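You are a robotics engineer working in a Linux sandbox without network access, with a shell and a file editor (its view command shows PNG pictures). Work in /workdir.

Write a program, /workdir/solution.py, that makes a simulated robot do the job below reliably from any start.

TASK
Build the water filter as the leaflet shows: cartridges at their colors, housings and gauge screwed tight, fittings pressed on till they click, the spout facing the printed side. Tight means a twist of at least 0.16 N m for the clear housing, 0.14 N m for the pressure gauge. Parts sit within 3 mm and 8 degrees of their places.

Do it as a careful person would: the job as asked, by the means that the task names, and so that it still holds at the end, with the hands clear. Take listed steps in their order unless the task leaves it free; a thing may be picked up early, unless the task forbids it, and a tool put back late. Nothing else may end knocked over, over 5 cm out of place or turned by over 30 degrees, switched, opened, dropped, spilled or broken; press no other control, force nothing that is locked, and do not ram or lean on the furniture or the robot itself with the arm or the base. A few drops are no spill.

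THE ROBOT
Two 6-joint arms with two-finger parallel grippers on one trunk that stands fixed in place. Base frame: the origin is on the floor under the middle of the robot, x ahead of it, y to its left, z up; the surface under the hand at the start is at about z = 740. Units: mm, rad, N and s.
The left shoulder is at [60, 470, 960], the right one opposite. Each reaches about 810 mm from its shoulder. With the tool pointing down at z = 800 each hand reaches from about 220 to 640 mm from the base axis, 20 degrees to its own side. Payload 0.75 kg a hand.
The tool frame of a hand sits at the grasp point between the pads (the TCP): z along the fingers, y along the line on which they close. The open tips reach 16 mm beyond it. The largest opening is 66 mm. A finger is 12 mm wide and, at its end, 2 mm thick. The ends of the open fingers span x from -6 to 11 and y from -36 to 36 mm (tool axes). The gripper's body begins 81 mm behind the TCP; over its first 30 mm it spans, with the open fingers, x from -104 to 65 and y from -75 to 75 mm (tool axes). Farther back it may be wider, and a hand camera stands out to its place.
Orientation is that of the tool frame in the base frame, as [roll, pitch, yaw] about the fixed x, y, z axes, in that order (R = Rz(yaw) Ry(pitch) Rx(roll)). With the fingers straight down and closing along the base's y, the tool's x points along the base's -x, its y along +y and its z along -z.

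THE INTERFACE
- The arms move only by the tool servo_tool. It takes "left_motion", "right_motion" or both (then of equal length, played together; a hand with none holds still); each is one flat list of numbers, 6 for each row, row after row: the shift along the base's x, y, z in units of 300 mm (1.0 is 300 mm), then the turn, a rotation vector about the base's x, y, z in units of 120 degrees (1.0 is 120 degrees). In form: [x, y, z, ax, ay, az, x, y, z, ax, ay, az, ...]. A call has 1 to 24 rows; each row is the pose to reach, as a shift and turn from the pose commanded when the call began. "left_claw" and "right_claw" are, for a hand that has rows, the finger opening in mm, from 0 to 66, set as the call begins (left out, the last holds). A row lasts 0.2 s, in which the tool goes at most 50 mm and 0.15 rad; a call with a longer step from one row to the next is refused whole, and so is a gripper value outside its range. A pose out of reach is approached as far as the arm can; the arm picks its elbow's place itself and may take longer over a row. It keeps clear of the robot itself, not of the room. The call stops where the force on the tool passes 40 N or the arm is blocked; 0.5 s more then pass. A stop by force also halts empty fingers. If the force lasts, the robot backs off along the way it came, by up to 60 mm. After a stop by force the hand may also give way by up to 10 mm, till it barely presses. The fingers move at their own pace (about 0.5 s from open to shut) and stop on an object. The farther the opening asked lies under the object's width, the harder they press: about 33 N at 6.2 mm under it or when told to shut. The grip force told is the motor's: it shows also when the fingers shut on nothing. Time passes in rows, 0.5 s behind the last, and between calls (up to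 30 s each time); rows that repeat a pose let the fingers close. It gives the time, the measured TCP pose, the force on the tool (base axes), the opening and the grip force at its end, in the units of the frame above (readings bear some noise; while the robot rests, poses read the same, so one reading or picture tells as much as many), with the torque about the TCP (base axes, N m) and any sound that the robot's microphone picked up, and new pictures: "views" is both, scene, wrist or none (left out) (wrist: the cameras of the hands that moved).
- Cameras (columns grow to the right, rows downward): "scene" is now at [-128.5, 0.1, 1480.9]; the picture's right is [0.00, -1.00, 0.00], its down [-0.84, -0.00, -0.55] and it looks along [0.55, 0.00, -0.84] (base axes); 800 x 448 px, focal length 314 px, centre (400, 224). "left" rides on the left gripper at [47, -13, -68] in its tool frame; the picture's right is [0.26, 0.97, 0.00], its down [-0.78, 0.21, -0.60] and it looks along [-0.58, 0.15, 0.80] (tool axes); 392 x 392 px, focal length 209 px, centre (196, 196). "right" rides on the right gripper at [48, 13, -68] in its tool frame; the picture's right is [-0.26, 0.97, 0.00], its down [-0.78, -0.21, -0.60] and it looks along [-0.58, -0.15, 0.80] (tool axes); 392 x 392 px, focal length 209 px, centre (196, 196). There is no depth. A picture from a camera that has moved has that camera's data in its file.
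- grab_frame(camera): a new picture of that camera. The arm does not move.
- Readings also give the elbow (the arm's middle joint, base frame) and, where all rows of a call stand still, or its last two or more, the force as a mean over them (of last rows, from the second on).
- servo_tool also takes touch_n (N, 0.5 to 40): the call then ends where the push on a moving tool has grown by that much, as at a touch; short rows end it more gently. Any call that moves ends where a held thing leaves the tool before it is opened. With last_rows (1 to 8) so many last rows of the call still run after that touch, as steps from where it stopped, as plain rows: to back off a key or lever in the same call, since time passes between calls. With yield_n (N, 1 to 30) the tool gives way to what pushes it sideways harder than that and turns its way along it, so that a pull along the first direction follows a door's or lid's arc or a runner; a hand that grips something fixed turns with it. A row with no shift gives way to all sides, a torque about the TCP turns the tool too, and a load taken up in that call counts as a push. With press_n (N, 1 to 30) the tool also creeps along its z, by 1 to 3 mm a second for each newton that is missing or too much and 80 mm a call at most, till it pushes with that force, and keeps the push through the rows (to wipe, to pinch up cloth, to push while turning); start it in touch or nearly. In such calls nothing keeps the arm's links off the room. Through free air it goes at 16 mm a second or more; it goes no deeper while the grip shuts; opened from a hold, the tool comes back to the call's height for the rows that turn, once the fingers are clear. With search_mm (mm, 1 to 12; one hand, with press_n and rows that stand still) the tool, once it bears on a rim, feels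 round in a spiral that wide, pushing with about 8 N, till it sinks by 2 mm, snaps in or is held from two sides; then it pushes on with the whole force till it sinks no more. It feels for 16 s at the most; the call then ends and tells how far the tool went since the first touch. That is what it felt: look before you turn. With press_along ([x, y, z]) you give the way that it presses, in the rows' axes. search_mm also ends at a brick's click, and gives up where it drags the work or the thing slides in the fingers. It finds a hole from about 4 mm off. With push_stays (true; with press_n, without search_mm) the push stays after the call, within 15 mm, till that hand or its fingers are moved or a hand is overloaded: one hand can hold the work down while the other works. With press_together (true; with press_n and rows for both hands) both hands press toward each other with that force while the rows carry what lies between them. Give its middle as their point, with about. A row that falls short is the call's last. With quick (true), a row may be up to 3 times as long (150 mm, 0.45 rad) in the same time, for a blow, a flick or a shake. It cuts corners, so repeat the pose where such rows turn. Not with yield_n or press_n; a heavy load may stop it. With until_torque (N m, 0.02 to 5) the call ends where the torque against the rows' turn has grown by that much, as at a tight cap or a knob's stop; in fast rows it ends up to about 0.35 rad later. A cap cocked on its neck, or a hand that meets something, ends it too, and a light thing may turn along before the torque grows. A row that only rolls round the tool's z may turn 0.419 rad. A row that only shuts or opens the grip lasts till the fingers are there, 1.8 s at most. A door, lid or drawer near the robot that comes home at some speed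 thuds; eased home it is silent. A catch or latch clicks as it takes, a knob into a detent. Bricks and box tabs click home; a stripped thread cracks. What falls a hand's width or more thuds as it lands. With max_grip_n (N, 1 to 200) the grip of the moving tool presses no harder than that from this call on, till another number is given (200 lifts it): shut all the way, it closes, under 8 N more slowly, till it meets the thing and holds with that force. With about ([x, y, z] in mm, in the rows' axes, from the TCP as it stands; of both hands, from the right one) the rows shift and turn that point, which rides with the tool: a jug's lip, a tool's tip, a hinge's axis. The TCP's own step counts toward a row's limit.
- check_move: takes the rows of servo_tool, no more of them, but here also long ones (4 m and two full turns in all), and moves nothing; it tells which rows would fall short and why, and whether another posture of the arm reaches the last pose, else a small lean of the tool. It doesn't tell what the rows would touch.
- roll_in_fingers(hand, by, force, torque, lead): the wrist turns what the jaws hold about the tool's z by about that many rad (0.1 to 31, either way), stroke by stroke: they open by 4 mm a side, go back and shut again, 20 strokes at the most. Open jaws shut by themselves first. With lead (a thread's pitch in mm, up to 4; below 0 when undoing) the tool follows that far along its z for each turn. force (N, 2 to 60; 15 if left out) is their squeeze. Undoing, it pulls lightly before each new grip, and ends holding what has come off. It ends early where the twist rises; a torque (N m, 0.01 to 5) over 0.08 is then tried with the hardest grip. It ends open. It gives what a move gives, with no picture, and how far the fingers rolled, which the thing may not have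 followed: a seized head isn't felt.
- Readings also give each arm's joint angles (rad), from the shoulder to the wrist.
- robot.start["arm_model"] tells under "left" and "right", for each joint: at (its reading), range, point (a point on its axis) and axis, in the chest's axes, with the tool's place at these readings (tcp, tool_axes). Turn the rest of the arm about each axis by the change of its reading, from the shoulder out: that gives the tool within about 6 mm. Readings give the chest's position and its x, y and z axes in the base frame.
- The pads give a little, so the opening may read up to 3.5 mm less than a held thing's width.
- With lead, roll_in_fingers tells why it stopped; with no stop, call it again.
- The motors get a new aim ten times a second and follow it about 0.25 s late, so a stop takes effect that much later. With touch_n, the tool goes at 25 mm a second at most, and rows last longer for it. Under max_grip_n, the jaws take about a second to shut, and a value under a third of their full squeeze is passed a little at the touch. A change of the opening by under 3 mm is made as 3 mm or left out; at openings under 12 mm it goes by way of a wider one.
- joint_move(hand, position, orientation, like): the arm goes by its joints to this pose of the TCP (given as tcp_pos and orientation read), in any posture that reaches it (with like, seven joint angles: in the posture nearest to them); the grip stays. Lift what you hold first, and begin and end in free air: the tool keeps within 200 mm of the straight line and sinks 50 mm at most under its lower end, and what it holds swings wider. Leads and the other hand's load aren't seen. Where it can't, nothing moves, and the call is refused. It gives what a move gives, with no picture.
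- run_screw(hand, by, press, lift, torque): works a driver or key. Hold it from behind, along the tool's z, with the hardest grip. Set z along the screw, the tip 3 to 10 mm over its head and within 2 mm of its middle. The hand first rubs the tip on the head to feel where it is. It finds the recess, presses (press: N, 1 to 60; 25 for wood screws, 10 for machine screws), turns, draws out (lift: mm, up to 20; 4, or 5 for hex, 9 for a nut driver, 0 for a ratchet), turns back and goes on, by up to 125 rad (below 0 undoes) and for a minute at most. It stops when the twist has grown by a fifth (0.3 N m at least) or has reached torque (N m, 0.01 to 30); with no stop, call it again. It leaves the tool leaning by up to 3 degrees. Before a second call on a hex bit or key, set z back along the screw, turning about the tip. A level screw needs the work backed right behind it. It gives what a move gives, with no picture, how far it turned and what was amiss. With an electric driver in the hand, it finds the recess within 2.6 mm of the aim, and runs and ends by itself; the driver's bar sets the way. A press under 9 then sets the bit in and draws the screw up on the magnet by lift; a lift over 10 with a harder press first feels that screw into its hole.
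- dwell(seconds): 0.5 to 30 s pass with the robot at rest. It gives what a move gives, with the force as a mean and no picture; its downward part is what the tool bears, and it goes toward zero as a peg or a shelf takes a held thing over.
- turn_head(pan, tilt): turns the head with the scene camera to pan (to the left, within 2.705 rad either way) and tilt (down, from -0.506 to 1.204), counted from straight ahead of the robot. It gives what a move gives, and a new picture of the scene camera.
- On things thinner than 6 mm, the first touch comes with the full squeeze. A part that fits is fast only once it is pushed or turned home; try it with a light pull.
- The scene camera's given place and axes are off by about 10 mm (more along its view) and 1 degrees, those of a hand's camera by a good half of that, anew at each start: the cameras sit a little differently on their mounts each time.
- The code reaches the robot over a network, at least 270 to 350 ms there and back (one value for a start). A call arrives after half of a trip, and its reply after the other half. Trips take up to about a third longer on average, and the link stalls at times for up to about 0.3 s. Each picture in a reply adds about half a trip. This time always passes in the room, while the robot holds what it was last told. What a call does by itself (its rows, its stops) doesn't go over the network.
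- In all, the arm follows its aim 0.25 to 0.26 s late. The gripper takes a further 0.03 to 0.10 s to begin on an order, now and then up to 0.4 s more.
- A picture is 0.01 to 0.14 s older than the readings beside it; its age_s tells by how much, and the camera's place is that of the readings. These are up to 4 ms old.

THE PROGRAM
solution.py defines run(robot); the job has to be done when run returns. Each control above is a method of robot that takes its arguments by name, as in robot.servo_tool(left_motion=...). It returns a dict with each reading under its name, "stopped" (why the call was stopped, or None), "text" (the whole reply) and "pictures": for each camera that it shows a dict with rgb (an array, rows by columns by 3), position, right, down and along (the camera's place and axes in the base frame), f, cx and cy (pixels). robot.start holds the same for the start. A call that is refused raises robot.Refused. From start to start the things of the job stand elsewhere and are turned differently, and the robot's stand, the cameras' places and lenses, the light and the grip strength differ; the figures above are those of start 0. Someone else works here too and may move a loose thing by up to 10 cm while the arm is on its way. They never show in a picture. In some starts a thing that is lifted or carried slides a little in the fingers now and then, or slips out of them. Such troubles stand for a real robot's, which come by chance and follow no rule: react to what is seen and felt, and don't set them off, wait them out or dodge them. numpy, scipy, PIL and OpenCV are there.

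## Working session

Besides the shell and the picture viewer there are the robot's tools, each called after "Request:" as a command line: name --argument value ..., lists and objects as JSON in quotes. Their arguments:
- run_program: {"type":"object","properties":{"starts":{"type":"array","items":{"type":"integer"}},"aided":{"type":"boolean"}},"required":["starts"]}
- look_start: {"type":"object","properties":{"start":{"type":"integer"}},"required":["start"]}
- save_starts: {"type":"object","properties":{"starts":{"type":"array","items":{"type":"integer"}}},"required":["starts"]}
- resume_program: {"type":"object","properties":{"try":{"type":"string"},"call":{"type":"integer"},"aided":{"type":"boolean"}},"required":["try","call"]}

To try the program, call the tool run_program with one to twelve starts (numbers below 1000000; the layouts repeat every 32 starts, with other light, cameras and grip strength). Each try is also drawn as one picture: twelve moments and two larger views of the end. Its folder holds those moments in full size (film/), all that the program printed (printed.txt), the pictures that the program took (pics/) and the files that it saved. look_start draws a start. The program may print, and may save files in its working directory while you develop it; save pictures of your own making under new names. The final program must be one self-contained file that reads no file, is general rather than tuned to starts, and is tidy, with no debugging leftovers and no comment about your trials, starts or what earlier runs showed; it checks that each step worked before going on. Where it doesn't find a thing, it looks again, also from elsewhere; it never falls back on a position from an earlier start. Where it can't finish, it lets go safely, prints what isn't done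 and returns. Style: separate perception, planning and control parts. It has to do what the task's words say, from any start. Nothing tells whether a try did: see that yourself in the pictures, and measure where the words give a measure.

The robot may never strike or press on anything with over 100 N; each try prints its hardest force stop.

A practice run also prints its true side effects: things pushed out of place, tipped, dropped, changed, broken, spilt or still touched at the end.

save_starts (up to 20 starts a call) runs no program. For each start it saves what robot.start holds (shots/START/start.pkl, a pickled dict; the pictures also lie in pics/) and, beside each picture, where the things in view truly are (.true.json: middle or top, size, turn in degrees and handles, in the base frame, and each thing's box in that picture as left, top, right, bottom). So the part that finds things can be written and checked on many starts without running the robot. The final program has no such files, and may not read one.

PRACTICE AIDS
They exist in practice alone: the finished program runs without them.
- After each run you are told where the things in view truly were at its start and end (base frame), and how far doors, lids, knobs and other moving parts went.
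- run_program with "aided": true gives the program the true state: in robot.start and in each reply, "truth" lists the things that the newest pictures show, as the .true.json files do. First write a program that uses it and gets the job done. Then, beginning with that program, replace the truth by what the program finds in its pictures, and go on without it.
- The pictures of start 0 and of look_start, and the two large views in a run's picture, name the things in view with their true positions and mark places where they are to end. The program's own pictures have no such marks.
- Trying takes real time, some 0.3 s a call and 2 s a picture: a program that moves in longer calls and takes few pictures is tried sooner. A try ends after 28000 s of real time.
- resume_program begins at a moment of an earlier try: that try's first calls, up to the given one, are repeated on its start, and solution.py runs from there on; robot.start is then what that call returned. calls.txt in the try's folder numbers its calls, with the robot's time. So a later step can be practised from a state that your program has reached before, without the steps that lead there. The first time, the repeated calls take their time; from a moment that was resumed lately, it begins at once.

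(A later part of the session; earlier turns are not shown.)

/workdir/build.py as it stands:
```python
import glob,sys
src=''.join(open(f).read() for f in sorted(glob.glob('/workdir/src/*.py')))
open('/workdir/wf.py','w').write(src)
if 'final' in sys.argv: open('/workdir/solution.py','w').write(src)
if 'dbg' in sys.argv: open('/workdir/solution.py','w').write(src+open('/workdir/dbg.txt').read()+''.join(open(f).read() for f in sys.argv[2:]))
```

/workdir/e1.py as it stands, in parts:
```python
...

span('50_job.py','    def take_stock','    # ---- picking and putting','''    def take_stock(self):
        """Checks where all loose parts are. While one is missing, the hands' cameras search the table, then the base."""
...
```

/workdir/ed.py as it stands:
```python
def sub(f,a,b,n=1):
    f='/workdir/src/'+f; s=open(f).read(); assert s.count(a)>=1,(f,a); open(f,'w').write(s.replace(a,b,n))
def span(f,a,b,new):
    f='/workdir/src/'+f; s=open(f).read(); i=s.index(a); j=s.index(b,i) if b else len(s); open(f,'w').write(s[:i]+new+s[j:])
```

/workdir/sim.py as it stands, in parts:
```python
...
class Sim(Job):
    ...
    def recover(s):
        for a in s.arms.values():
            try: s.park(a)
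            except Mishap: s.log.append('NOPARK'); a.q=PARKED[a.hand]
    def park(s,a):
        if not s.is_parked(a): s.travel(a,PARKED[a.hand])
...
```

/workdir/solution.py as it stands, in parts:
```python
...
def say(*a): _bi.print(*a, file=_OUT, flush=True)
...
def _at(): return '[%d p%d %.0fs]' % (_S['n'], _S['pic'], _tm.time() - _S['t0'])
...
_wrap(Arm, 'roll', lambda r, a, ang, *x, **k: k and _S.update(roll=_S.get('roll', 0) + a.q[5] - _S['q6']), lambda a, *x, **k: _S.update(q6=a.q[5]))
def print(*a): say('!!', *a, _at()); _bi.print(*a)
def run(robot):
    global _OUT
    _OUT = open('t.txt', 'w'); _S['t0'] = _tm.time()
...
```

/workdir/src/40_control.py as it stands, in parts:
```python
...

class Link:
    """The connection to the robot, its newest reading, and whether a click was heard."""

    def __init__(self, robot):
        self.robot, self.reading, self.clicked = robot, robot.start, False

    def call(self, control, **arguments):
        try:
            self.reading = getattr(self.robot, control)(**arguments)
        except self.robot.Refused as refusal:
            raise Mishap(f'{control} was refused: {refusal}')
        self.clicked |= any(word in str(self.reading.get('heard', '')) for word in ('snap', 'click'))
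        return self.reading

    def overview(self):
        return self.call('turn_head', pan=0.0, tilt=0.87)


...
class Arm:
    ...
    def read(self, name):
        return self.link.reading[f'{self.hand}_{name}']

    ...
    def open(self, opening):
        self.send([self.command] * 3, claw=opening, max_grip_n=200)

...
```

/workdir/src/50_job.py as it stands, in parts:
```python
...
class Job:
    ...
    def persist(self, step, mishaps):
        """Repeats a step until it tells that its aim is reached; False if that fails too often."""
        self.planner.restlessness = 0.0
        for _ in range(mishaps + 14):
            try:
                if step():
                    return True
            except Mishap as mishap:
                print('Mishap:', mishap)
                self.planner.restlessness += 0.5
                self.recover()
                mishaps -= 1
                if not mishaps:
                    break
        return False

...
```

```bash
cd /workdir; cat > e6.py <<'EOF'
from ed import *
sub('40_control.py','''class Link:''','''TROUBLES = Mishap, ValueError, RuntimeError, cv2.error


class Link:''')
sub('50_job.py','except Mishap as mishap','except TROUBLES as mishap',9)
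sub('50_job.py','        except Mishap:\n','        except TROUBLES:\n')
s=open('dbg.txt').read()
s=s.replace("def print(*a): say('!!', *a, _at()); _bi.print(*a)","""def print(*a):
    say('!!', *a, _at()); _bi.print(*a)
    if isinstance(a[-1], Exception) and not isinstance(a[-1], Mishap): say(_tb.format_exc()); _bi.print('EXCEPTION')""")
open('dbg.txt','w').write(s)
EOF
python3 e6.py; grep -n "TROUBLES" src/*.py; python3 build.py dbg; python3 -c "import solution"
```

```text
src/40_control.py:13:TROUBLES = Mishap, ValueError, RuntimeError, cv2.error
src/50_job.py:63:            except TROUBLES as mishap:
src/50_job.py:80:            except TROUBLES as mishap:
src/50_job.py:84:            except TROUBLES as mishap:
src/50_job.py:297:        except TROUBLES:
src/50_job.py:310:            except TROUBLES as mishap:
```

Request:
run_program --starts '[50,51,52,54,56,57,58,61,62,63]' --aided true

```text
start 50: the program ran to its end; ended at 498 s after 173 calls; force stops 0; side effects: none; picture: runs/038_start50/film.png
truly, at the start (base frame, mm): filter base middle [403.0, 4.0, 775.0], turned -123.0 degrees; rubber seal middle [206.0, 203.0, 744.0], turned -3.0 degrees; white cartridge middle [338.0, 284.0, 785.0], turned 60.0 degrees; blue centering cap middle [214.0, -25.0, 748.0], turned 171.0 degrees; rubber seal middle [257.0, 261.0, 744.0], turned 36.0 degrees; black cartridge middle [632.0, 290.0, 785.0], turned -89.0 degrees; blue centering cap middle [425.0, 334.0, 748.0], turned -12.0 degrees; rubber seal middle [239.0, 341.0, 744.0], turned 107.0 degrees; orange cartridge middle [456.0, 213.0, 785.0], turned -163.0 degrees; blue centering cap middle [319.0, 410.0, 748.0], turned -113.0 degrees; inlet elbow middle [217.0, -196.0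, 749.0], turned 145.0 degrees; red port cap middle [242.0, -323.0, 749.0], turned 11.0 degrees; green flow knob middle [387.0, -233.0, 751.0], turned -60.0 degrees; pressure gauge middle [316.0, -248.0, 756.0], turned -32.0 degrees; clear housing middle [534.0, -264.0, 768.0], turned -90.0 degrees; clear housing middle [460.0, -316.0, 805.0], turned -87.0 degrees
truly, at the end (base frame, mm): filter base middle [336.0, 72.0, 775.0], turned -90.0 degrees; white cartridge middle [338.0, 284.0, 785.0], turned 60.0 degrees; blue centering cap middle [214.0, -25.0, 748.0], turned 171.0 degrees; rubber seal middle [257.0, 261.0, 744.0], turned 36.0 degrees; black cartridge middle [632.0, 290.0, 785.0], turned -89.0 degrees; blue centering cap middle [425.0, 334.0, 748.0], turned -12.0 degrees; rubber seal middle [239.0, 341.0, 744.0], turned 107.0 degrees; orange cartridge middle [456.0, 213.0, 785.0], turned -163.0 degrees; blue centering cap middle [319.0, 410.0, 748.0], turned -113.0 degrees; inlet elbow middle [217.0, -196.0, 749.0], turned 145.0 degrees; red port cap middle [242.0, -323.0, 749.0], turned 11.0 degrees; green flow knob middle [387.0, -233.0, 751.0], turned -60.0 degrees; pressure gauge middle [316.0, -248.0, 756.0], turned -32.0 degrees; clear housing middle [534.0, -264.0, 768.0], turned -90.0 degrees; clear housing middle [460.0, -316.0, 805.0], turned -87.0 degrees; clear housing middle [568.0, -433.0, 768.0], turned 49.0 degrees
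Mishap: no hand can take the inlet elbow
Mishap: no hand can take the inlet elbow
Mishap: no hand can take the inlet elbow
Mishap: no hand can take the inlet elbow
Mishap: no hand can take the inlet elbow
Mishap: no hand can take the inlet elbow
Mishap: no hand can take the inlet elbow
Mishap: no hand can take the inlet elbow
Mishap: no hand can take the inlet elbow
Mishap: no hand can take the inlet elbow
Not done, or not surely: inlet elbow, red port cap, green flow knob, pressure gauge, rubber seal of stage 1, rubber seal of stage 2, rubber seal of stage 3, white cartridge of stage 1, black cartridge of stage 2, orange cartridge of stage 3, blue cap of stage 1, blue cap of stage 2, blue cap of stage 3, clear housing of stage 1, clear housing of stage 2, clear housing of stage 3, spout

start 51: the program ran to its end; ended at 2658 s after 1534 calls; force stops 0; side effects: none; picture: runs/038_start51/film.png
truly, at the start (base frame, mm): filter base middle [448.0, 115.0, 775.0], turned -92.0 degrees; rubber seal middle [540.0, 345.0, 744.0], turned 87.0 degrees; white cartridge middle [460.0, 394.0, 785.0], turned 26.0 degrees; blue centering cap middle [262.0, 336.0, 748.0], turned 27.0 degrees; rubber seal middle [272.0, 552.0, 744.0], turned 108.0 degrees; black cartridge middle [551.0, 492.0, 785.0], turned -56.0 degrees; blue centering cap middle [586.0, 74.0, 748.0], turned -146.0 degrees; rubber seal middle [306.0, 96.0, 744.0], turned 176.0 degrees; orange cartridge middle [356.0, 317.0, 785.0], turned -54.0 degrees; blue centering cap middle [435.0, 472.0, 748.0], turned 99.0 degrees; inlet elbow middle [705.0, -182.0, 749.0], turned 147.0 degrees; red port cap middle [290.0, 152.0, 749.0], turned -42.0 degrees; green flow knob middle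 [270.0, -15.0, 751.0], turned 97.0 degrees; pressure gauge middle [274.0, -217.0, 756.0], turned -38.0 degrees; clear housing middle [400.0, -132.0, 768.0], turned -51.0 degrees; clear housing middle [561.0, -166.0, 768.0], turned 108.0 degrees
truly, at the end (base frame, mm): filter base middle [450.0, 187.0, 775.0], turned -110.0 degrees; white cartridge middle [506.0, 260.0, 834.0], turned 22.0 degrees; black cartridge middle [476.0, 177.0, 834.0], turned -91.0 degrees; orange cartridge middle [446.0, 94.0, 834.0], turned -74.0 degrees; inlet elbow middle [454.0, 327.0, 781.0], turned -110.0 degrees; red port cap middle [409.0, 202.0, 776.0], turned -32.0 degrees; green flow knob middle [388.0, 143.0, 777.0], turned 85.0 degrees; pressure gauge middle [430.0, 260.0, 782.0], turned -12.0 degrees; clear housing middle [507.0, 260.0, 832.0], turned 10.0 degrees; clear housing middle [447.0, 95.0, 832.0], turned 24.0 degrees; clear housing middle [477.0, 177.0, 832.0], turned 161.0 degrees; chrome spout middle [350.0, 92.0, 833.0], turned -112.0 degrees
Mishap: the rubber seal is not where it was
Mishap: the base is not where it was
Mishap: the spout is not where it was
The filter is built.

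start 52: the program ran to its end; ended at 2812 s after 1599 calls; force stops 0; side effects: none; picture: runs/038_start52/film.png
truly, at the start (base frame, mm): filter base middle [455.0, 50.0, 775.0], turned -90.0 degrees; rubber seal middle [291.0, 411.0, 744.0], turned -119.0 degrees; white cartridge middle [407.0, 356.0, 785.0], turned -68.0 degrees; blue centering cap middle [551.0, 248.0, 748.0], turned 78.0 degrees; rubber seal middle [569.0, 114.0, 744.0], turned 118.0 degrees; black cartridge middle [641.0, 279.0, 785.0], turned 76.0 degrees; blue centering cap middle [420.0, 498.0, 748.0], turned -168.0 degrees; rubber seal middle [336.0, 121.0, 744.0], turned -102.0 degrees; orange cartridge middle [433.0, 259.0, 785.0], turned -7.0 degrees; blue centering cap middle [284.0, 194.0, 748.0], turned -119.0 degrees; inlet elbow middle [330.0, 43.0, 749.0], turned -47.0 degrees; red port cap middle [248.0, -314.0, 749.0], turned 57.0 degrees; green flow knob middle [330.0, -91.0, 751.0], turned 150.0 degrees; pressure gauge middle [302.0, -252.0, 756.0], turned -123.0 degrees; clear housing middle [667.0, -263.0, 768.0], turned 171.0 degrees; clear housing middle [488.0, -167.0, 805.0], turned -125.0 degrees
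truly, at the end (base frame, mm): filter base middle [435.0, 224.0, 775.0], turned -80.0 degrees; white cartridge middle [447.0, 315.0, 834.0], turned -69.0 degrees; black cartridge middle [463.0, 228.0, 834.0], turned 40.0 degrees; orange cartridge middle [476.0, 142.0, 834.0], turned 62.0 degrees; inlet elbow middle [369.0, 347.0, 781.0], turned -81.0 degrees; red port cap middle [391.0, 216.0, 776.0], turned -8.0 degrees; green flow knob middle [402.0, 155.0, 777.0], turned -94.0 degrees; pressure gauge middle [381.0, 277.0, 782.0], turned -89.0 degrees; clear housing middle [477.0, 141.0, 832.0], turned -20.0 degrees; clear housing middle [448.0, 315.0, 832.0], turned -55.0 degrees; clear housing middle [462.0, 228.0, 832.0], turned 174.0 degrees; chrome spout middle [394.0, 91.0, 833.0], turned -80.0 degrees
Mishap: the green flow knob is not where it was
Mishap: stopped in row 14 (right hand): the held thing left the tool; the commanded pose is now the measured one
The filter is built.

start 54: the program ran to its end; ended at 2660 s after 1469 calls; force stops 0; side effects: none; picture: runs/038_start54/film.png
truly, at the start (base frame, mm): filter base middle [462.0, 1.0, 775.0], turned -91.0 degrees; rubber seal middle [271.0, 50.0, 744.0], turned -179.0 degrees; white cartridge middle [415.0, 279.0, 785.0], turned 134.0 degrees; blue centering cap middle [467.0, 464.0, 748.0], turned 158.0 degrees; rubber seal middle [335.0, 107.0, 744.0], turned -79.0 degrees; black cartridge middle [532.0, 353.0, 785.0], turned 24.0 degrees; blue centering cap middle [294.0, 175.0, 748.0], turned 91.0 degrees; rubber seal middle [258.0, 240.0, 744.0], turned -37.0 degrees; orange cartridge middle [375.0, 207.0, 785.0], turned 28.0 degrees; blue centering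 cap middle [516.0, 279.0, 748.0], turned 151.0 degrees; inlet elbow middle [415.0, -440.0, 749.0], turned 50.0 degrees; red port cap middle [340.0, -309.0, 749.0], turned 107.0 degrees; green flow knob middle [323.0, -108.0, 751.0], turned -123.0 degrees; pressure gauge middle [454.0, -288.0, 756.0], turned 52.0 degrees; clear housing middle [599.0, -219.0, 768.0], turned 168.0 degrees; clear housing middle [638.0, -353.0, 768.0], turned 148.0 degrees
truly, at the end (base frame, mm): filter base middle [426.0, 208.0, 775.0], turned -65.0 degrees; white cartridge middle [414.0, 300.0, 834.0], turned 144.0 degrees; black cartridge middle [450.0, 220.0, 834.0], turned 5.0 degrees; orange cartridge middle [488.0, 140.0, 834.0], turned 23.0 degrees; inlet elbow middle [330.0, 309.0, 781.0], turned -65.0 degrees; red port cap middle [386.0, 189.0, 776.0], turned 162.0 degrees; green flow knob middle [412.0, 133.0, 777.0], turned -130.0 degrees; pressure gauge middle [360.0, 245.0, 782.0], turned 107.0 degrees; clear housing middle [451.0, 220.0, 832.0], turned -5.0 degrees; clear housing middle [489.0, 140.0, 832.0], turned -5.0 degrees; clear housing middle [414.0, 299.0, 832.0], turned -5.0 degrees; chrome spout middle [423.0, 68.0, 833.0], turned -61.0 degrees
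The filter is built.

start 56: the program ran to its end; ended at 3383 s after 1856 calls; force stops 0; side effects: none; picture: runs/038_start56/film.png
truly, at the start (base frame, mm): filter base middle [378.0, 1.0, 775.0], turned 143.0 degrees; rubber seal middle [324.0, 274.0, 744.0], turned -154.0 degrees; white cartridge middle [665.0, 283.0, 785.0], turned 177.0 degrees; blue centering cap middle [595.0, -65.0, 748.0], turned 99.0 degrees; rubber seal middle [315.0, 196.0, 744.0], turned -123.0 degrees; black cartridge middle [486.0, 367.0, 785.0], turned 119.0 degrees; blue centering cap middle [283.0, 339.0, 748.0], turned -13.0 degrees; rubber seal middle [615.0, 498.0, 744.0], turned -75.0 degrees; orange cartridge middle [396.0, 280.0, 785.0], turned 111.0 degrees; blue centering cap middle [330.0, 450.0, 748.0], turned -23.0 degrees; inlet elbow middle [386.0, -216.0, 749.0], turned 172.0 degrees; red port cap middle [290.0, -335.0, 749.0], turned 175.0 degrees; green flow knob middle [464.0, -447.0, 751.0], turned -102.0 degrees; pressure gauge middle [439.0, -322.0, 756.0], turned 104.0 degrees; clear housing middle [520.0, -211.0, 768.0], turned -164.0 degrees; clear housing middle [562.0, -303.0, 768.0], turned 164.0 degrees
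truly, at the end (base frame, mm): filter base middle [340.0, 17.0, 775.0], turned 98.0 degrees; rubber seal middle [300.0, 100.0, 785.0], turned 118.0 degrees; white cartridge middle [324.0, -75.0, 834.0], turned 126.0 degrees; blue centering cap middle [300.0, 100.0, 882.0], turned 122.0 degrees; rubber seal middle [312.0, 12.0, 785.0], turned -89.0 degrees; black cartridge middle [312.0, 13.0, 834.0], turned 57.0 degrees; blue centering cap middle [312.0, 13.0, 882.0], turned -22.0 degrees; orange cartridge middle [300.0, 100.0, 834.0], turned 17.0 degrees; red port cap middle [383.0, 23.0, 776.0], turned -28.0 degrees; green flow knob middle [375.0, 84.0, 777.0], turned 145.0 degrees; pressure gauge middle [392.0, -39.0, 782.0], turned 112.0 degrees; clear housing middle [300.0, 100.0, 832.0], turned -96.0 degrees; clear housing middle [324.0, -75.0, 832.0], turned 38.0 degrees; clear housing middle [312.0, 13.0, 832.0], turned 68.0 degrees; chrome spout middle [383.0, 148.0, 833.0], turned 99.0 degrees
Mishap: the inlet elbow is not where it was
Mishap: a pose is out of reach
Mishap: stopped in row 8 (left hand): the held thing left the tool; the commanded pose is now the measured one
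Mishap: stopped in row 6 (right hand): the held thing left the tool; the commanded pose is now the measured one
Mishap: stopped in row 6 (right hand): the held thing left the tool; the commanded pose is now the measured one
Mishap: stopped in row 7 (right hand): the held thing left the tool; the commanded pose is now the measured one
Mishap: the spout is not where it was
Mishap: the spout is not where it was
Mishap: the spout is not where it was
The filter is built.

start 57: the program ran to its end; ended at 2856 s after 1646 calls; force stops 1, the hardest at 40 N; side effects: none; picture: runs/038_start57/film.png
truly, at the start (base frame, mm): filter base middle [378.0, 88.0, 775.0], turned -28.0 degrees; rubber seal middle [448.0, 262.0, 744.0], turned 35.0 degrees; white cartridge middle [434.0, 363.0, 785.0], turned 43.0 degrees; blue centering cap middle [309.0, 267.0, 748.0], turned -113.0 degrees; rubber seal middle [360.0, 516.0, 744.0], turned 79.0 degrees; black cartridge middle [569.0, 390.0, 785.0], turned 132.0 degrees; blue centering cap middle [352.0, 445.0, 748.0], turned -159.0 degrees; rubber seal middle [300.0, 344.0, 744.0], turned 74.0 degrees; orange cartridge middle [512.0, 277.0, 785.0], turned -146.0 degrees; blue centering cap middle [627.0, 476.0, 748.0], turned -94.0 degrees; inlet elbow middle [446.0, -116.0, 749.0], turned -60.0 degrees; red port cap middle [292.0, -74.0, 749.0], turned 158.0 degrees; green flow knob middle [349.0, -150.0, 751.0], turned -164.0 degrees; pressure gauge middle [480.0, -253.0, 756.0], turned -112.0 degrees; clear housing middle [652.0, -178.0, 768.0], turned -4.0 degrees; clear housing middle [663.0, -307.0, 768.0], turned 137.0 degrees
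truly, at the end (base frame, mm): filter base middle [354.0, 59.0, 775.0], turned 60.0 degrees; rubber seal middle [372.0, 150.0, 785.0], turned -25.0 degrees; white cartridge middle [286.0, -3.0, 834.0], turned -1.0 degrees; blue centering cap middle [330.0, 73.0, 882.0], turned -142.0 degrees; black cartridge middle [329.0, 73.0, 834.0], turned 73.0 degrees; blue centering cap middle [373.0, 150.0, 882.0], turned 158.0 degrees; rubber seal middle [329.0, 73.0, 785.0], turned 46.0 degrees; orange cartridge middle [372.0, 150.0, 834.0], turned -175.0 degrees; inlet elbow middle [326.0, -78.0, 781.0], turned 59.0 degrees; red port cap middle [392.0, 38.0, 776.0], turned -155.0 degrees; green flow knob middle [423.0, 91.0, 777.0], turned 77.0 degrees; pressure gauge middle [362.0, -16.0, 782.0], turned -82.0 degrees; clear housing middle [373.0, 150.0, 832.0], turned 9.0 degrees; clear housing middle [329.0, 73.0, 832.0], turned -118.0 degrees; clear housing middle [286.0, -4.0, 832.0], turned 30.0 degrees; chrome spout middle [469.0, 136.0, 833.0], turned 60.0 degrees
Mishap: stopped in row 1 (left hand): the held thing left the tool; the commanded pose is now the measured one
The filter is built.

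start 58: the program ran to its end; ended at 2948 s after 1638 calls; force stops 1, the hardest at 40 N; side effects: none; picture: runs/038_start58/film.png
truly, at the start (base frame, mm): filter base middle [540.0, -39.0, 775.0], turned 97.0 degrees; rubber seal middle [314.0, 323.0, 744.0], turned -40.0 degrees; white cartridge middle [637.0, 181.0, 785.0], turned -160.0 degrees; blue centering cap middle [427.0, 194.0, 748.0], turned 141.0 degrees; rubber seal middle [578.0, 264.0, 744.0], turned -153.0 degrees; black cartridge middle [504.0, 356.0, 785.0], turned 125.0 degrees; blue centering cap middle [281.0, -34.0, 748.0], turned 40.0 degrees; rubber seal middle [409.0, -43.0, 744.0], turned 110.0 degrees; orange cartridge middle [564.0, 204.0, 785.0], turned -17.0 degrees; blue centering cap middle [423.0, 281.0, 748.0], turned 41.0 degrees; inlet elbow middle [396.0, -182.0, 749.0], turned 11.0 degrees; red port cap middle [635.0, -384.0, 749.0], turned 89.0 degrees; green flow knob middle [298.0, -282.0, 751.0], turned -29.0 degrees; pressure gauge middle [473.0, -417.0, 756.0], turned -102.0 degrees; clear housing middle [473.0, -274.0, 768.0], turned 177.0 degrees; clear housing middle [640.0, -303.0, 805.0], turned -82.0 degrees
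truly, at the end (base frame, mm): filter base middle [337.0, -24.0, 775.0], turned 89.0 degrees; white cartridge middle [308.0, -112.0, 834.0], turned 168.0 degrees; blue centering cap middle [309.0, -23.0, 882.0], turned 64.0 degrees; rubber seal middle [310.0, 64.0, 785.0], turned -135.0 degrees; black cartridge middle [309.0, -24.0, 834.0], turned 57.0 degrees; orange cartridge middle [310.0, 65.0, 834.0], turned -48.0 degrees; blue centering cap middle [310.0, 65.0, 882.0], turned 10.0 degrees; red port cap middle [381.0, -24.0, 776.0], turned 17.0 degrees; green flow knob middle [381.0, 38.0, 777.0], turned 120.0 degrees; pressure gauge middle [380.0, -86.0, 782.0], turned -73.0 degrees; clear housing middle [309.0, -24.0, 832.0], turned -116.0 degrees; clear housing middle [308.0, -112.0, 832.0], turned -67.0 degrees; clear housing middle [310.0, 64.0, 832.0], turned 134.0 degrees; chrome spout middle [400.0, 99.0, 833.0], turned 89.0 degrees
Mishap: the red port cap is not where it was
Mishap: a pose is out of reach
The filter is built.

start 61: the program ran to its end; ended at 3500 s after 1909 calls; force stops 0; side effects: none; picture: runs/038_start61/film.png
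truly, at the start (base frame, mm): filter base middle [496.0, 24.0, 775.0], turned 107.0 degrees; rubber seal middle [236.0, 290.0, 744.0], turned -5.0 degrees; white cartridge middle [654.0, 239.0, 785.0], turned 87.0 degrees; blue centering cap middle [317.0, 20.0, 748.0], turned -5.0 degrees; rubber seal middle [440.0, 242.0, 744.0], turned 11.0 degrees; black cartridge middle [503.0, 416.0, 785.0], turned -80.0 degrees; blue centering cap middle [291.0, 88.0, 748.0], turned 0.0 degrees; rubber seal middle [379.0, 287.0, 744.0], turned 36.0 degrees; orange cartridge middle [528.0, 237.0, 785.0], turned -114.0 degrees; blue centering cap middle [302.0, 189.0, 748.0], turned -76.0 degrees; inlet elbow middle [430.0, -206.0, 749.0], turned -31.0 degrees; red port cap middle [345.0, -129.0, 749.0], turned -66.0 degrees; green flow knob middle [363.0, -325.0, 751.0], turned -116.0 degrees; pressure gauge middle [303.0, -255.0, 756.0], turned 113.0 degrees; clear housing middle [542.0, -217.0, 768.0], turned 58.0 degrees; clear housing middle [593.0, -369.0, 768.0], turned -87.0 degrees
truly, at the end (base frame, mm): filter base middle [368.0, -3.0, 775.0], turned 50.0 degrees; white cartridge middle [290.0, -53.0, 834.0], turned 35.0 degrees; black cartridge middle [346.0, 15.0, 834.0], turned 156.0 degrees; rubber seal middle [403.0, 83.0, 785.0], turned -41.0 degrees; orange cartridge middle [402.0, 83.0, 834.0], turned -140.0 degrees; inlet elbow middle [317.0, -133.0, 781.0], turned 50.0 degrees; red port cap middle [402.0, -31.0, 776.0], turned -121.0 degrees; green flow knob middle [441.0, 17.0, 777.0], turned 99.0 degrees; pressure gauge middle [362.0, -79.0, 782.0], turned 118.0 degrees; clear housing middle [402.0, 83.0, 832.0], turned -135.0 degrees; clear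 housing middle [346.0, 15.0, 832.0], turned 20.0 degrees; clear housing middle [290.0, -53.0, 832.0], turned -9.0 degrees; chrome spout middle [497.0, 58.0, 833.0], turned 69.0 degrees
Mishap: the blue cap is not where it was
Mishap: a pose is out of reach
Mishap: a pose is out of reach
Mishap: the fingers missed the rubber seal
Mishap: stopped in row 9 (left hand): the held thing left the tool; the commanded pose is now the measured one
Mishap: a pose is out of reach
The filter is built.

start 62: the program ran to its end; ended at 3072 s after 1744 calls; force stops 0; side effects: none; picture: runs/038_start62/film.png
truly, at the start (base frame, mm): filter base middle [542.0, -45.0, 775.0], turned -92.0 degrees; rubber seal middle [309.0, 211.0, 744.0], turned 24.0 degrees; white cartridge middle [555.0, 204.0, 785.0], turned -13.0 degrees; blue centering cap middle [382.0, -53.0, 748.0], turned -167.0 degrees; rubber seal middle [647.0, 425.0, 744.0], turned 64.0 degrees; black cartridge middle [623.0, 279.0, 785.0], turned -8.0 degrees; blue centering cap middle [518.0, 301.0, 748.0], turned 105.0 degrees; rubber seal middle [659.0, 204.0, 744.0], turned 47.0 degrees; orange cartridge middle [403.0, 118.0, 785.0], turned 171.0 degrees; blue centering cap middle [372.0, 285.0, 748.0], turned -135.0 degrees; inlet elbow middle [429.0, -155.0, 749.0], turned -133.0 degrees; red port cap middle [305.0, -82.0, 749.0], turned -140.0 degrees; green flow knob middle [320.0, -376.0, 751.0], turned 61.0 degrees; pressure gauge middle [322.0, -285.0, 756.0], turned 92.0 degrees; clear housing middle [506.0, -282.0, 768.0], turned 97.0 degrees; clear housing middle [504.0, -417.0, 768.0], turned 13.0 degrees
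truly, at the end (base frame, mm): filter base middle [429.0, 253.0, 775.0], turned -89.0 degrees; white cartridge middle [456.0, 341.0, 834.0], turned 1.0 degrees; black cartridge middle [457.0, 253.0, 834.0], turned -21.0 degrees; orange cartridge middle [458.0, 166.0, 834.0], turned -171.0 degrees; inlet elbow middle [384.0, 385.0, 781.0], turned -90.0 degrees; red port cap middle [385.0, 253.0, 776.0], turned -93.0 degrees; green flow knob middle [386.0, 191.0, 777.0], turned 134.0 degrees; pressure gauge middle [384.0, 315.0, 782.0], turned 172.0 degrees; clear housing middle [456.0, 341.0, 832.0], turned 5.0 degrees; clear housing middle [458.0, 165.0, 832.0], turned 2.0 degrees; clear housing middle [457.0, 253.0, 832.0], turned -17.0 degrees; chrome spout middle [369.0, 128.0, 833.0], turned -87.0 degrees
Mishap: the blue cap is not where it was
Mishap: the blue cap of stage 3 does not go on
The filter is built.

start 63: the program ran to its end; ended at 2789 s after 1587 calls; force stops 0; side effects: none; picture: runs/038_start63/film.png
truly, at the start (base frame, mm): filter base middle [472.0, 178.0, 775.0], turned -96.0 degrees; rubber seal middle [501.0, 537.0, 744.0], turned -122.0 degrees; white cartridge middle [608.0, 433.0, 785.0], turned -149.0 degrees; blue centering cap middle [327.0, 341.0, 748.0], turned 131.0 degrees; rubber seal middle [281.0, 205.0, 744.0], turned 74.0 degrees; black cartridge middle [305.0, 508.0, 785.0], turned 108.0 degrees; blue centering cap middle [279.0, 589.0, 748.0], turned 135.0 degrees; rubber seal middle [478.0, 481.0, 744.0], turned -27.0 degrees; orange cartridge middle [499.0, 399.0, 785.0], turned -5.0 degrees; blue centering cap middle [239.0, 350.0, 748.0], turned 103.0 degrees; inlet elbow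 middle [336.0, 38.0, 749.0], turned 107.0 degrees; red port cap middle [365.0, -145.0, 749.0], turned 24.0 degrees; green flow knob middle [390.0, -88.0, 751.0], turned 144.0 degrees; pressure gauge middle [307.0, -94.0, 756.0], turned -38.0 degrees; clear housing middle [524.0, -23.0, 768.0], turned 143.0 degrees; clear housing middle [580.0, -168.0, 768.0], turned -14.0 degrees
truly, at the end (base frame, mm): filter base middle [451.0, 200.0, 775.0], turned -97.0 degrees; white cartridge middle [490.0, 284.0, 834.0], turned -171.0 degrees; black cartridge middle [479.0, 196.0, 834.0], turned 55.0 degrees; orange cartridge middle [469.0, 109.0, 834.0], turned -39.0 degrees; inlet elbow middle [424.0, 337.0, 781.0], turned -96.0 degrees; red port cap middle [408.0, 205.0, 776.0], turned 2.0 degrees; green flow knob middle [400.0, 144.0, 777.0], turned 121.0 degrees; pressure gauge middle [415.0, 267.0, 782.0], turned -12.0 degrees; clear housing middle [479.0, 196.0, 832.0], turned -130.0 degrees; clear housing middle [468.0, 109.0, 832.0], turned -69.0 degrees; clear housing middle [490.0, 284.0, 832.0], turned 10.0 degrees; chrome spout middle [375.0, 83.0, 833.0], turned -92.0 degrees
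Mishap: the inlet elbow is not where it was
Mishap: stopped in row 5 (left hand): the held thing left the tool; the commanded pose is now the measured one
The filter is built.
```

```bash
cd /workdir; grep -n "elbow" runs/038_start50/t.txt | head -30 | cut -c1-220; echo; awk '/STEP spout/{f=1} f' runs/038_start61/t.txt | cut -c1-230 | tail -70
```

```text
4:    discover p13 ['blue cap', 'inlet elbow', 'rubber seal']
9:    discover p14 [('blue cap', None), ('inlet elbow', None), ('rubber seal', None)]
22:    discover p23 [('blue cap', None), ('inlet elbow', None), ('rubber seal', None)]
23:    discover p24 [('blue cap', None), ('inlet elbow', [755.0, 126.0]), ('rubber seal', None)]
24:    refine p25 inlet elbow r25 ok share 0.48 n13 [759.8 125.4] rest 1 notruth
41:STEP inlet elbow    [163 p33 512s]
43:!! Mishap: no hand can take the inlet elbow [164 p34 521s]
44:STEP inlet elbow    [164 p34 521s]
46:!! Mishap: no hand can take the inlet elbow [165 p35 529s]
47:STEP inlet elbow    [165 p35 529s]
49:!! Mishap: no hand can take the inlet elbow [166 p36 540s]
50:STEP inlet elbow    [166 p36 540s]
52:!! Mishap: no hand can take the inlet elbow [167 p37 548s]
53:STEP inlet elbow    [167 p37 548s]
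55:!! Mishap: no hand can take the inlet elbow [168 p38 555s]
56:STEP inlet elbow    [168 p38 555s]
58:!! Mishap: no hand can take the inlet elbow [169 p39 563s]
59:STEP inlet elbow    [169 p39 563s]
61:!! Mishap: no hand can take the inlet elbow [170 p40 570s]
62:STEP inlet elbow    [170 p40 570s]
64:!! Mishap: no hand can take the inlet elbow [171 p41 579s]
65:STEP inlet elbow    [171 p41 579s]
67:!! Mishap: no hand can take the inlet elbow [172 p42 586s]
68:STEP inlet elbow    [172 p42 586s]
70:!! Mishap: no hand can take the inlet elbow [173 p43 593s]
71:!! Not done, or not surely: inlet elbow, red port cap, green flow knob, pressure gauge, rubber seal of stage 1, rubber seal of stage 2, rubber seal of stage 3, white cartridge of stage 1, black cartridge of stage 2, o

STEP spout    [1771 p217 3954s]
    base p218 share 0.98 n89 moved [-0.4 -0.  -0.1] est-true [1.7 1.6] -0.3
    refine p219 spout r2 ok share 0.54 n155 [ 422.4 -449.2] rest 1 est-true [13.2 11.8  0.6] tilt 96/96
  pick spout right cost 29.0 grasp 79 w 34 lean 41>55 to [ 430. -300.] rest 0 [1778 p219 3970s]
    refine p220 spout r5 ok share 0.56 n152 [ 423.3 -449.8] rest 1 est-true [14.1 11.3  0.6] tilt 96/96
    glide left 0.2 [-0.1  0.5 -0.2 -0.1 -0.2  0.1] F -0.4 [1785 p220 3977s]
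    gripped w 33.3 err [-1.8 -0.1 -0.2 -0.  -0.1 -0.1] q [  15.   29.  130. -101.   35.  -27.] [1786 p220 3979s]
    held p221 spout share 0.83 n203 [-0.3 -0.1  0.7  0.8  1.2  0.5] est-true [-17.8  -3.2   0.4] tilt 1/1
    glide left 2.5 [-0.9 -0.7 -2.5 -0.   0.3 -0. ] F 4.2 [1793 p221 3995s]
STEP spout    [1796 p221 3999s]
    base p222 share 0.98 n88 moved [-0.1 -0.  -0. ] est-true [1.6 1.5] -0.3
    refine p223 spout r5 ok share 0.86 n164 [ 431.4 -298.4] rest 0 est-true [-17.5  -1.4  -0.5] tilt 0/0
  pick spout right cost 7.4 grasp 54 w 34 lean 50>50 to [482.2  66.5] rest None [1803 p223 4012s]
    refine p224 spout r5 ok share 0.48 n137 [ 435.8 -293.5] rest 0 est-true [-18.1  -6.4  -0.5] tilt 0/0
    glide left 0.6 [ 0.9  0.1 -0.6 -0.1 -0.2 -0. ] F 0.5 [1809 p224 4020s]
    gripped w 31.5 err [-0.6 -0.8  0.9  0.2 -0.3  0.7] q [   8.   54.   78.   36.   89. -144.] [1812 p224 4022s]
    base p225 share 0.95 n212 moved [0.2 0.2 0.1] est-true [1.6 1.8] -0.2
    held p225 spout share 0.64 n162 [ 8.1 -8.4  0.6  1.   2.1 -0.4] est-true [-17.   -2.9  -0.4] tilt 0/2
    base p226 share 0.93 n230 moved [ 0.5  0.  -0.1] est-true [1.9 2.2] -0.3
    held p226 spout share 0.78 n204 [ 1.7 -0.8 -0.3  0.7 -1.3  0.9] est-true [-17.9  -6.3   0.6] tilt 6/1
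      REACH ['right hand out of reach, approached as far as the arm can: row 1 (row 1: joint 2 at its end (1 is at the shoulder); short by 4.0 mm and 0.0 rad)']
    enter left 0.3 [-0.2 -1.6  3.7 -1.6  0.4 -0.2] F -0.1 q [ 42.  70.  35.  50.  55. -77.] [1851 p226 4143s]
      REACH ['right hand out of reach, approached as far as the arm can: row 1 (row 1: joint 2 at its end (1 is at the shoulder); short by 3.0 mm and 0.0 rad)']
    glide left 0.4 [ 0.1 -0.1 -0.4 -0.4 -0.1  0.7] F -1.1 [1858 p226 4179s]
    base p227 share 0.91 n160 moved [-1.3 -0.1 -0. ] est-true [1.1 1.2] -0.4
    held p227 spout share 0.83 n223 [ 0.2 -0.9 -0.7  0.2  1.4 -0.5] est-true [-16.9  -1.5   0.8] tilt 2/2
    base p228 share 0.98 n125 moved [-0.1 -0.2  0.1] est-true [1.2 0.9] -0.3
    measure p228 spout ok share 0.77 n221 [ 0.3  0.8  0.3 -1.7 -0.6 13.4] est-true [-17.2   0.5  -0.2] tilt 0/2
!! Mishap: a pose is out of reach [1867 p228 4213s]
STEP spout part   [1873 p228 4220s]
    base p229 share 0.98 n159 moved [ 0.2 -0.2 -0.1] est-true [1.5 0.9] -0.4
    measure p229 spout ok share 0.49 n69 [ 0.2  0.3  0.6 -0.   0.6  3.8] est-true [-17.3  -2.5   0.1] tilt 0/1
    sits True [1876 p229 4226s]
STEP spout part seen  [1876 p229 4226s]
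    base p230 share 0.91 n170 moved [ 0.1 -0.1  0.1] est-true [1.6 0.9] -0.3
    enter left 7.3 [-2.3  2.1 -1.3  0.4  0.5 -0. ] F 5.6 q [-34.  61.  42. -30.  80. 102.] [1896 p230 4318s]
      heard snap
    press True dz -1.1 F 7.7 ft [20.5, -8.6, 12.4] [1898 p230 4331s]
STEP spout part   [1902 p230 4342s]
    base p231 share 0.92 n173 moved [-0.  -0.1 -0. ] est-true [1.7 0.8] 0.7
    measure p231 spout ok share 0.75 n128 [ 0.2 -0.5 -1.2  0.   0.   2. ] est-true [-16.6   6.5  -1.7] tilt 0/0
    sits True [1903 p231 4343s]
!! The filter is built. [1909 p231 4351s]
```

```bash
cd /workdir; for s in 56 58 61; do echo "=== $s"; grep -n -B7 "out of reach" runs/038_start$s/t.txt | grep -v "base p" | cut -c1-200; done | head -90
```

```text
=== 56
173-    glide left 19.7 [ -0.4   1.2 -19.7  -0.3  -0.3  -0. ] F 4.4 [570 p73 1132s]
175-    held p74 rubber seal share 0.93 n65 [ 0.  -0.2  2.5 -0.  -9.  -0.3] est-true [ 0.6 -1.7 -2.1] tilt 9/9
177-    held p75 rubber seal share 0.84 n71 [-0.1 -0.1  0.4 -0.  -0.3 -0.1] est-true [ 0.5 -1.7 -1.5] tilt 8/8
178-    held p76 rubber seal share 0.95 n84 [-0.2 -0.1  0.4  0.1 -0.1 -0. ] est-true [-1.1  1.8  0.5] tilt 1/0
179-    glide left 2.4 [ 0.4 -0.6 -2.4 -0.2 -0.3  0. ] F 4.2 [581 p76 1163s]
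180:!! Mishap: a pose is out of reach [584 p76 1168s]
=== 58
192-    held p82 rubber seal share 0.86 n74 [ 1.   0.3 -1.4  0.1 -0.1 -0.1] est-true [ 0.1 -0.5 -1.9] tilt 0/0
193-    enter left 0.4 [-0.1 -1.   3.6  0.   0.1 -0.1] F 1.0 q [-64.  49.  57.   1.  72.  -6.] [599 p82 1214s]
194-    glide left 18.6 [  0.6  -1.1 -18.6  -0.4  -0.3  -0.1] F 4.7 [602 p82 1220s]
196-    held p83 rubber seal share 0.89 n67 [ 0.1  0.1  2.7  0.  -4.1  0.5] est-true [ 0.5  0.5 -0.2] tilt 26/4
198-    held p84 rubber seal share 0.93 n95 [  1.9  -0.3  -0.5  -0.  -23.1   1.1] est-true [-0.2  0.1 -1.2] tilt 25/27
199:!! Mishap: a pose is out of reach [605 p84 1234s]
--
456-    measure p175 clear housing ok share 0.99 n197 [ 0.5 -0.4 -0.5 -0.1 -0.1  0. ] est-true [ 0.8  0.8 -0.6] tilt 0/0
457-    sits True [1429 p175 3358s]
458-STEP clear housing of stage 3 part seen  [1429 p175 3358s]
460-      STOP stopped in row 7 (left hand): the torque grew by the amount asked; the commanded pose is n
461-    tighten True tw 0.41 M 0.67 turn 15.3 total 2.96 [1521 p176 3840s]
462:      REACH ["left hand out of reach, approached as far as the arm can: row 1 (row 1: the arm can't take that pose from this posture; short by 0.0 mm and 0.052 rad)"]
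=== 61
173-    glide left 15.1 [ -0.6   0.9 -15.1  -0.1  -0.    0.1] F 5.9 [585 p72 1157s]
175-    held p73 rubber seal share 0.93 n76 [-0.2  0.2  4.6  0.1 -2.9  0.1] est-true [ 0.3 -0.5 -0.9] tilt 24/3
177-    held p74 rubber seal share 0.95 n93 [  1.9  -0.3  -0.    0.2 -21.8   1.1] est-true [ 0.3 -0.8 -1.2] tilt 23/25
178-    held p75 rubber seal share 1.00 n61 [-0.7  0.  -0.9  0.5  4.4  0.4] est-true [-3.8  3.4  0.3] tilt 88/86
179-    glide left 3.1 [ 0.5 -0.3 -3.1 -0.2 -0.4 -0.1] F 14.8 [596 p75 1192s]
180:!! Mishap: a pose is out of reach [599 p75 1197s]
--
190-    held p79 rubber seal share 0.91 n85 [ 3.5  0.7 -3.9  0.6 -5.3 -1.1] est-true [ 1.9 -2.8 -3.6] tilt 0/5
191-    enter left 0.3 [ 0.1 -0.2  3.7 -0.1 -0.2 -0.2] F 1.5 q [-66.  50.  55.  -0.  71.   6.] [636 p79 1259s]
192-    glide left 14.9 [ -0.9   0.1 -14.9  -0.4  -0.2  -0.3] F 5.2 [641 p79 1269s]
194-    held p80 rubber seal share 0.86 n76 [-0.5  0.2  5.3  0.3 -8.5  0.3] est-true [ 1.  -1.3 -1.3] tilt 27/8
196-    held p81 rubber seal share 0.97 n101 [  1.5  -0.4  -0.4   0.6 -20.5   0.8] est-true [ 0.6 -1.3 -1.3] tilt 27/29
197:!! Mishap: a pose is out of reach [644 p81 1282s]
--
569-    refine p224 spout r5 ok share 0.48 n137 [ 435.8 -293.5] rest 0 est-true [-18.1  -6.4  -0.5] tilt 0/0
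570-    glide left 0.6 [ 0.9  0.1 -0.6 -0.1 -0.2 -0. ] F 0.5 [1809 p224 4020s]
571-    gripped w 31.5 err [-0.6 -0.8  0.9  0.2 -0.3  0.7] q [   8.   54.   78.   36.   89. -144.] [1812 p224 4022s]
573-    held p225 spout share 0.64 n162 [ 8.1 -8.4  0.6  1.   2.1 -0.4] est-true [-17.   -2.9  -0.4] tilt 0/2
575-    held p226 spout share 0.78 n204 [ 1.7 -0.8 -0.3  0.7 -1.3  0.9] est-true [-17.9  -6.3   0.6] tilt 6/1
576:      REACH ['right hand out of reach, approached as far as the arm can: row 1 (row 1: joint 2 at its end (1 is at the shoulder); short by 4.0 mm and 0.0 rad)']
577-    enter left 0.3 [-0.2 -1.6  3.7 -1.6  0.4 -0.2] F -0.1 q [ 42.  70.  35.  50.  55. -77.] [1851 p226 4143s]
578:      REACH ['right hand out of reach, approached as far as the arm can: row 1 (row 1: joint 2 at its end (1 is at the shoulder); short by 3.0 mm and 0.0 rad)']
579-    glide left 0.4 [ 0.1 -0.1 -0.4 -0.4 -0.1  0.7] F -1.1 [1858 p226 4179s]
581-    held p227 spout share 0.83 n223 [ 0.2 -0.9 -0.7  0.2  1.4 -0.5] est-true [-16.9  -1.5   0.8] tilt 2/2
583-    measure p228 spout ok share 0.77 n221 [ 0.3  0.8  0.3 -1.7 -0.6 13.4] est-true [-17.2   0.5  -0.2] tilt 0/2
584:!! Mishap: a pose is out of reach [1867 p228 4213s]
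```

```bash
cd /workdir; for s in 51 52 56 58 61 62 63; do echo "=== $s"; grep -n -B4 -A4 "not where it was\|missed" runs/038_start$s/t.txt | grep -v "base p.* share 0.9\|STEP" | cut -c1-160; done | head -150
```

```text
=== 51
189-    refine p77 rubber seal r60 FAIL share 0.38 n35 [539.7 349.1] rest 0 est-true [-0.3 -0.1  0.5] tilt 0/0
190-    refine p78 rubber seal r25 ok share 0.68 n30 [539.9 349.8] rest 0 est-true [-0.1  0.6  0.5] tilt 0/0
191-  pick rubber seal left cost 2.2 grasp 5 w 30 lean 20>20 to [447.  99.] rest None [515 p78 1066s]
192-    refine p79 rubber seal r5 FAIL share 0.45 n43 [539.9 349.8] rest 0 est-true [-0.1  0.6  0.5] tilt 0/0
193:!! Mishap: the rubber seal is not where it was [517 p79 1070s]
196-    refine p81 rubber seal r25 ok share 0.55 n21 [539.7 349.8] rest 0 est-true [-0.2  0.6  0.5] tilt 0/0
197-    refine p82 rubber seal r2 ok share 0.57 n49 [539.8 350.3] rest 0 est-true [-0.2  1.1  0.5] tilt 0/0
--
424-    base p161 FAIL share 1.00 n39 moved [ 0. -0. -0.] est-true [0. 4.] 0.6
425-    base p161 FAIL share 0.58 n33 moved [-0.  0.  0.] est-true [ 31.1 129. ] -139.5
426-    held p162 clear housing share 0.87 n238 [ 2.3  1.4  0.1  0.7 -1.1 -0.4] est-true [ 0.9 -1.3 -0.6] tilt 1/1
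427-    glide left 1.8 [-0.8  0.1 -1.8 -0.1 -0.2 -0. ] F 5.5 [1305 p162 2985s]
428:!! Mishap: the base is not where it was [1308 p162 2988s]
431-    refine p164 clear housing r5 ok share 0.89 n155 [310.5 -44.4] rest 0 est-true [ 1.5 -0.4  0.4] tilt 0/0
432-  pick clear housing left cost 0.6 grasp 13 w 57.6 lean 10>10 to [446.9  99. ] rest None [1318 p164 3001s]
--
456-    refine p172 spout r2 ok share 0.34 n85 [ 362.1 -397.4] rest 2 est-true [-18.5  -1.1   0.6] tilt 96/96
457-  pick spout right cost 27.1 grasp 33 w 34 lean 41>55 to [ 370. -165.] rest 0 [1468 p172 3592s]
458-    refine p173 spout r5 FAIL share 0.31 n84 [ 362.1 -397.4] rest 2 est-true [-18.5  -1.1   0.6] tilt 96/96
459:!! Mishap: the spout is not where it was [1470 p173 3597s]
462-    refine p175 spout r25 ok share 0.39 n50 [ 370.  -386.8] rest 1 est-true [-10.7   9.5   0.6] tilt 96/96
463-    refine p176 spout r2 ok share 0.68 n150 [ 369.8 -386.5] rest 1 est-true [-11.   10.    0.6] tilt 96/96
=== 52
119-    refine p58 green flow knob r1 ok share 0.90 n63 [334.  -90.7] rest 0 est-true [-0.2 -0.6  0. ] tilt 0/0
120-  pick green flow knob left cost 0.6 grasp 18 w 31.67626493683739 lean 10>10 to [408.3 154. ] rest None [317 p58 763s]
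121-    refine p59 green flow knob r5 FAIL share 0.00 n0 [334.  -90.7] rest 0 notruth
122:!! Mishap: the green flow knob is not where it was [319 p59 765s]
125-    discover p60 [('green flow knob', [426.0, -94.0])]
126-    refine p61 green flow knob r25 ok share 1.00 n35 [425.1 -93.8] rest 0 est-true [-0.1 -0.7  0. ] tilt 0/0
=== 56
42-    refine p29 inlet elbow r5 FAIL share 0.00 n0 [ 537.4 -600.8] rest 0 notruth
43-    refine p29 inlet elbow r60 FAIL share 0.00 n0 [ 537.4 -600.8] rest 0 notruth
44-    refine p30 inlet elbow r25 FAIL share 0.00 n0 [ 537.4 -600.8] rest 0 notruth
45:!! Mishap: the inlet elbow is not where it was [129 p30 406s]
48-    discover p31 [('inlet elbow', [617.0, -561.0])]
49-    refine p32 inlet elbow r25 ok share 0.87 n33 [ 618.2 -561.6] rest 2 est-true [9.9 1.5 1.6] tilt 91/90
--
551-    refine p209 spout r2 ok share 0.48 n76 [ 344.  -460.7] rest 1 est-true [-12.2  13.4   0.6] tilt 96/96
552-    refine p209 spout r1 ok share 0.48 n76 [ 344.  -460.7] rest 1 est-true [-12.2  13.4   0.6] tilt 96/96
553-  pick spout right cost 11.4 grasp 83 w 34 lean 19>19 to [494.3  -0.7] rest 1 [1724 p209 3981s]
554-    refine p210 spout r5 FAIL share 0.44 n71 [ 344.  -460.7] rest 1 est-true [-12.2  13.4   0.6] tilt 96/96
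555:!! Mishap: the spout is not where it was [1726 p210 3983s]
557-    base p211 share 1.00 n103 moved [-0.1  0.  -0. ] est-true [5.6 1.8] 0.2
558-    refine p213 spout r25 ok share 0.55 n74 [ 347.8 -461.4] rest 1 est-true [-8.5 12.9  0.6] tilt 96/96
559-    identify spout True 1 [1736 p213 3996s]
--
561-    refine p214 spout r60 ok share 0.40 n63 [ 346.4 -462.5] rest 1 est-true [-10.   11.9   0.6] tilt 96/96
562-    refine p214 spout r1 ok share 0.46 n72 [ 346.5 -462.4] rest 1 est-true [-9.9 12.   0.6] tilt 96/96
563-  pick spout right cost 13.8 grasp 83 w 34 lean 19>19 to [494.3 -60.7] rest 1 [1738 p214 4007s]
564-    refine p215 spout r5 FAIL share 0.42 n67 [ 346.5 -462.4] rest 1 est-true [-9.9 12.   0.6] tilt 96/96
565:!! Mishap: the spout is not where it was [1740 p215 4011s]
567-    base p216 share 1.00 n103 moved [-0.  0. -0.] est-true [5.6 1.8] 0.2
568-    refine p218 spout r25 ok share 0.66 n90 [ 347.7 -461.5] rest 1 est-true [-8.5 12.7  0.6] tilt 96/96
569-    identify spout True 1 [1750 p218 4024s]
--
573-    askew p221 spout share 0.58 n142 [ 344.8 -463.   755.5] est-true [-7.9 13.9  3.5] tilt 96/100
574-    identify spout True 1 [1757 p221 4045s]
575-  pick spout right cost 15.4 grasp 83 w 34 lean 19>19 to [494.3  -0.7] rest 1 [1757 p221 4048s]
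576-    refine p222 spout r5 FAIL share 0.44 n72 [ 347.8 -461.5] rest 1 est-true [-8.4 12.7  0.6] tilt 96/96
577:!! Mishap: the spout is not where it was [1760 p222 4056s]
580-    refine p225 spout r25 FAIL share 0.44 n58 [ 347.8 -461.5] rest 1 est-true [-8.4 12.7  0.6] tilt 96/96
581-    askew p225 spout share 0.68 n167 [ 344.9 -463.1  754. ] est-true [-7.8 13.8  2. ] tilt 96/100
=== 58
88-    refine p48 red port cap r2 ok share 1.00 n47 [ 634.4 -388.4] rest 0 est-true [-1.4 -2.2  0.5] tilt 0/0
89-  pick red port cap right cost 1.6 grasp 18 w 20.04826894736544 lean 10>10 to [383.4 -27.9] rest None [251 p48 660s]
90-    refine p49 red port cap r5 FAIL share 0.00 n0 [ 634.4 -388.4] rest 0 notruth
91:!! Mishap: the red port cap is not where it was [254 p49 667s]
94-    discover p50 [('red port cap', [547.0, -347.0])]
95-    refine p51 red port cap r25 ok share 1.00 n20 [ 545.7 -346.7] rest 0 est-true [-1.1 -2.5  0.5] tilt 0/0
=== 61
24-    refine p20 rubber seal r25 ok share 0.81 n30 [237.7 290.3] rest 0 est-true [-0.8 -0.9  0.5] tilt 0/0
25-    refine p21 blue cap r2 ok share 1.00 n95 [319.   21.2] rest 0 est-true [-0.5 -0.   0.5] tilt 0/0
26-  pick blue cap right cost 2.5 grasp 7 w 22 lean 0>0 to [ 325. -585.] rest 0 [66 p21 280s]
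27-    refine p22 blue cap r5 FAIL share 0.00 n0 [319.   21.2] rest 0 notruth
28:!! Mishap: the blue cap is not where it was [68 p22 283s]
30-    discover p23 [('blue cap', [248.0, 31.0])]
31-    refine p24 blue cap r25 ok share 1.00 n49 [246.9  29.6] rest 0 est-true [ 0.4 -0.6  0.5] tilt 0/0
32-  drag left [498.4  25.2] [415.2  41.7] turn -50 lean 20 [77 p24 301s]
--
254-  pick rubber seal left cost 1.4 grasp 8 w 30 lean 10>10 to [348.2  16.2] rest None [784 p109 1543s]
255-    refine p110 rubber seal r5 ok share 0.86 n74 [236.4 291.4] rest 0 est-true [-1.3  0.3  0.5] tilt 0/0
256-    glide left 0.1 [-0.7  0.8 -0.1  0.1  0.1 -0.1] F 1.0 [789 p110 1548s]
257-    gripped w 43.9 err [-0.1 -0.6  1.2  0.  -0.  -0.1] q [-41.  18. 137. -11.  33. 154.] [791 p110 1555s]
258:!! Mishap: the fingers missed the rubber seal [791 p110 1555s]
261-    refine p113 rubber seal r25 ok share 0.86 n32 [237.  291.3] rest 0 est-true [-0.6  0.2  0.5] tilt 0/0
262-    identify rubber seal True 0 [803 p113 1576s]
=== 62
52-    refine p33 blue cap r2 ok share 1.00 n94 [518.5 299.8] rest 0 est-true [-1.3  0.1  0.5] tilt 0/0
53-    refine p33 black cartridge r2 ok share 0.95 n123 [624.3 277.6] rest 0 est-true [-0.6 -0.1  0. ] tilt 0/0
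54-  pick blue cap left cost 2.7 grasp 7 w 22 lean 0>0 to [460. 465.] rest 0 [136 p33 457s]
55-    refine p34 blue cap r5 FAIL share 0.00 n0 [518.5 299.8] rest 0 notruth
56:!! Mishap: the blue cap is not where it was [138 p34 460s]
58-    discover p35 [('blue cap', [576.0, 333.0])]
59-    refine p36 blue cap r25 ok share 1.00 n46 [573.5 335.3] rest 0 est-true [-1.3  0.6  0.5] tilt 0/0
60-  drag left [543.3 -46.6] [463.6 208.6] turn 10 lean 40 [146 p36 477s]
=== 63
42-    refine p26 blue cap r2 ok share 1.00 n63 [277.4 589.2] rest 0 est-true [-3.7 -1.4  0.5] tilt 0/0
43-    refine p26 rubber seal r2 ok share 0.72 n38 [500.9 539. ] rest 0 est-true [-2.3  0.5  0.5] tilt 0/0
44-  pick inlet elbow left cost 4.7 grasp 185 w 38.4 lean 50>40 to [415. 600.] rest 0 [118 p26 418s]
45-    refine p27 inlet elbow r5 FAIL share 0.56 n47 [399.5 600.3] rest 2 est-true [-9.7  4.7  1.6] tilt 91/90
46:!! Mishap: the inlet elbow is not where it was [120 p27 422s]
49-    refine p29 inlet elbow r25 ok share 1.00 n40 [399.3 600.2] rest 2 est-true [-9.9  4.6  1.6] tilt 91/90
50-    refine p30 inlet elbow r2 FAIL share 0.55 n43 [399.3 600.2] rest 2 est-true [-9.9  4.6  1.6] tilt 91/90
```

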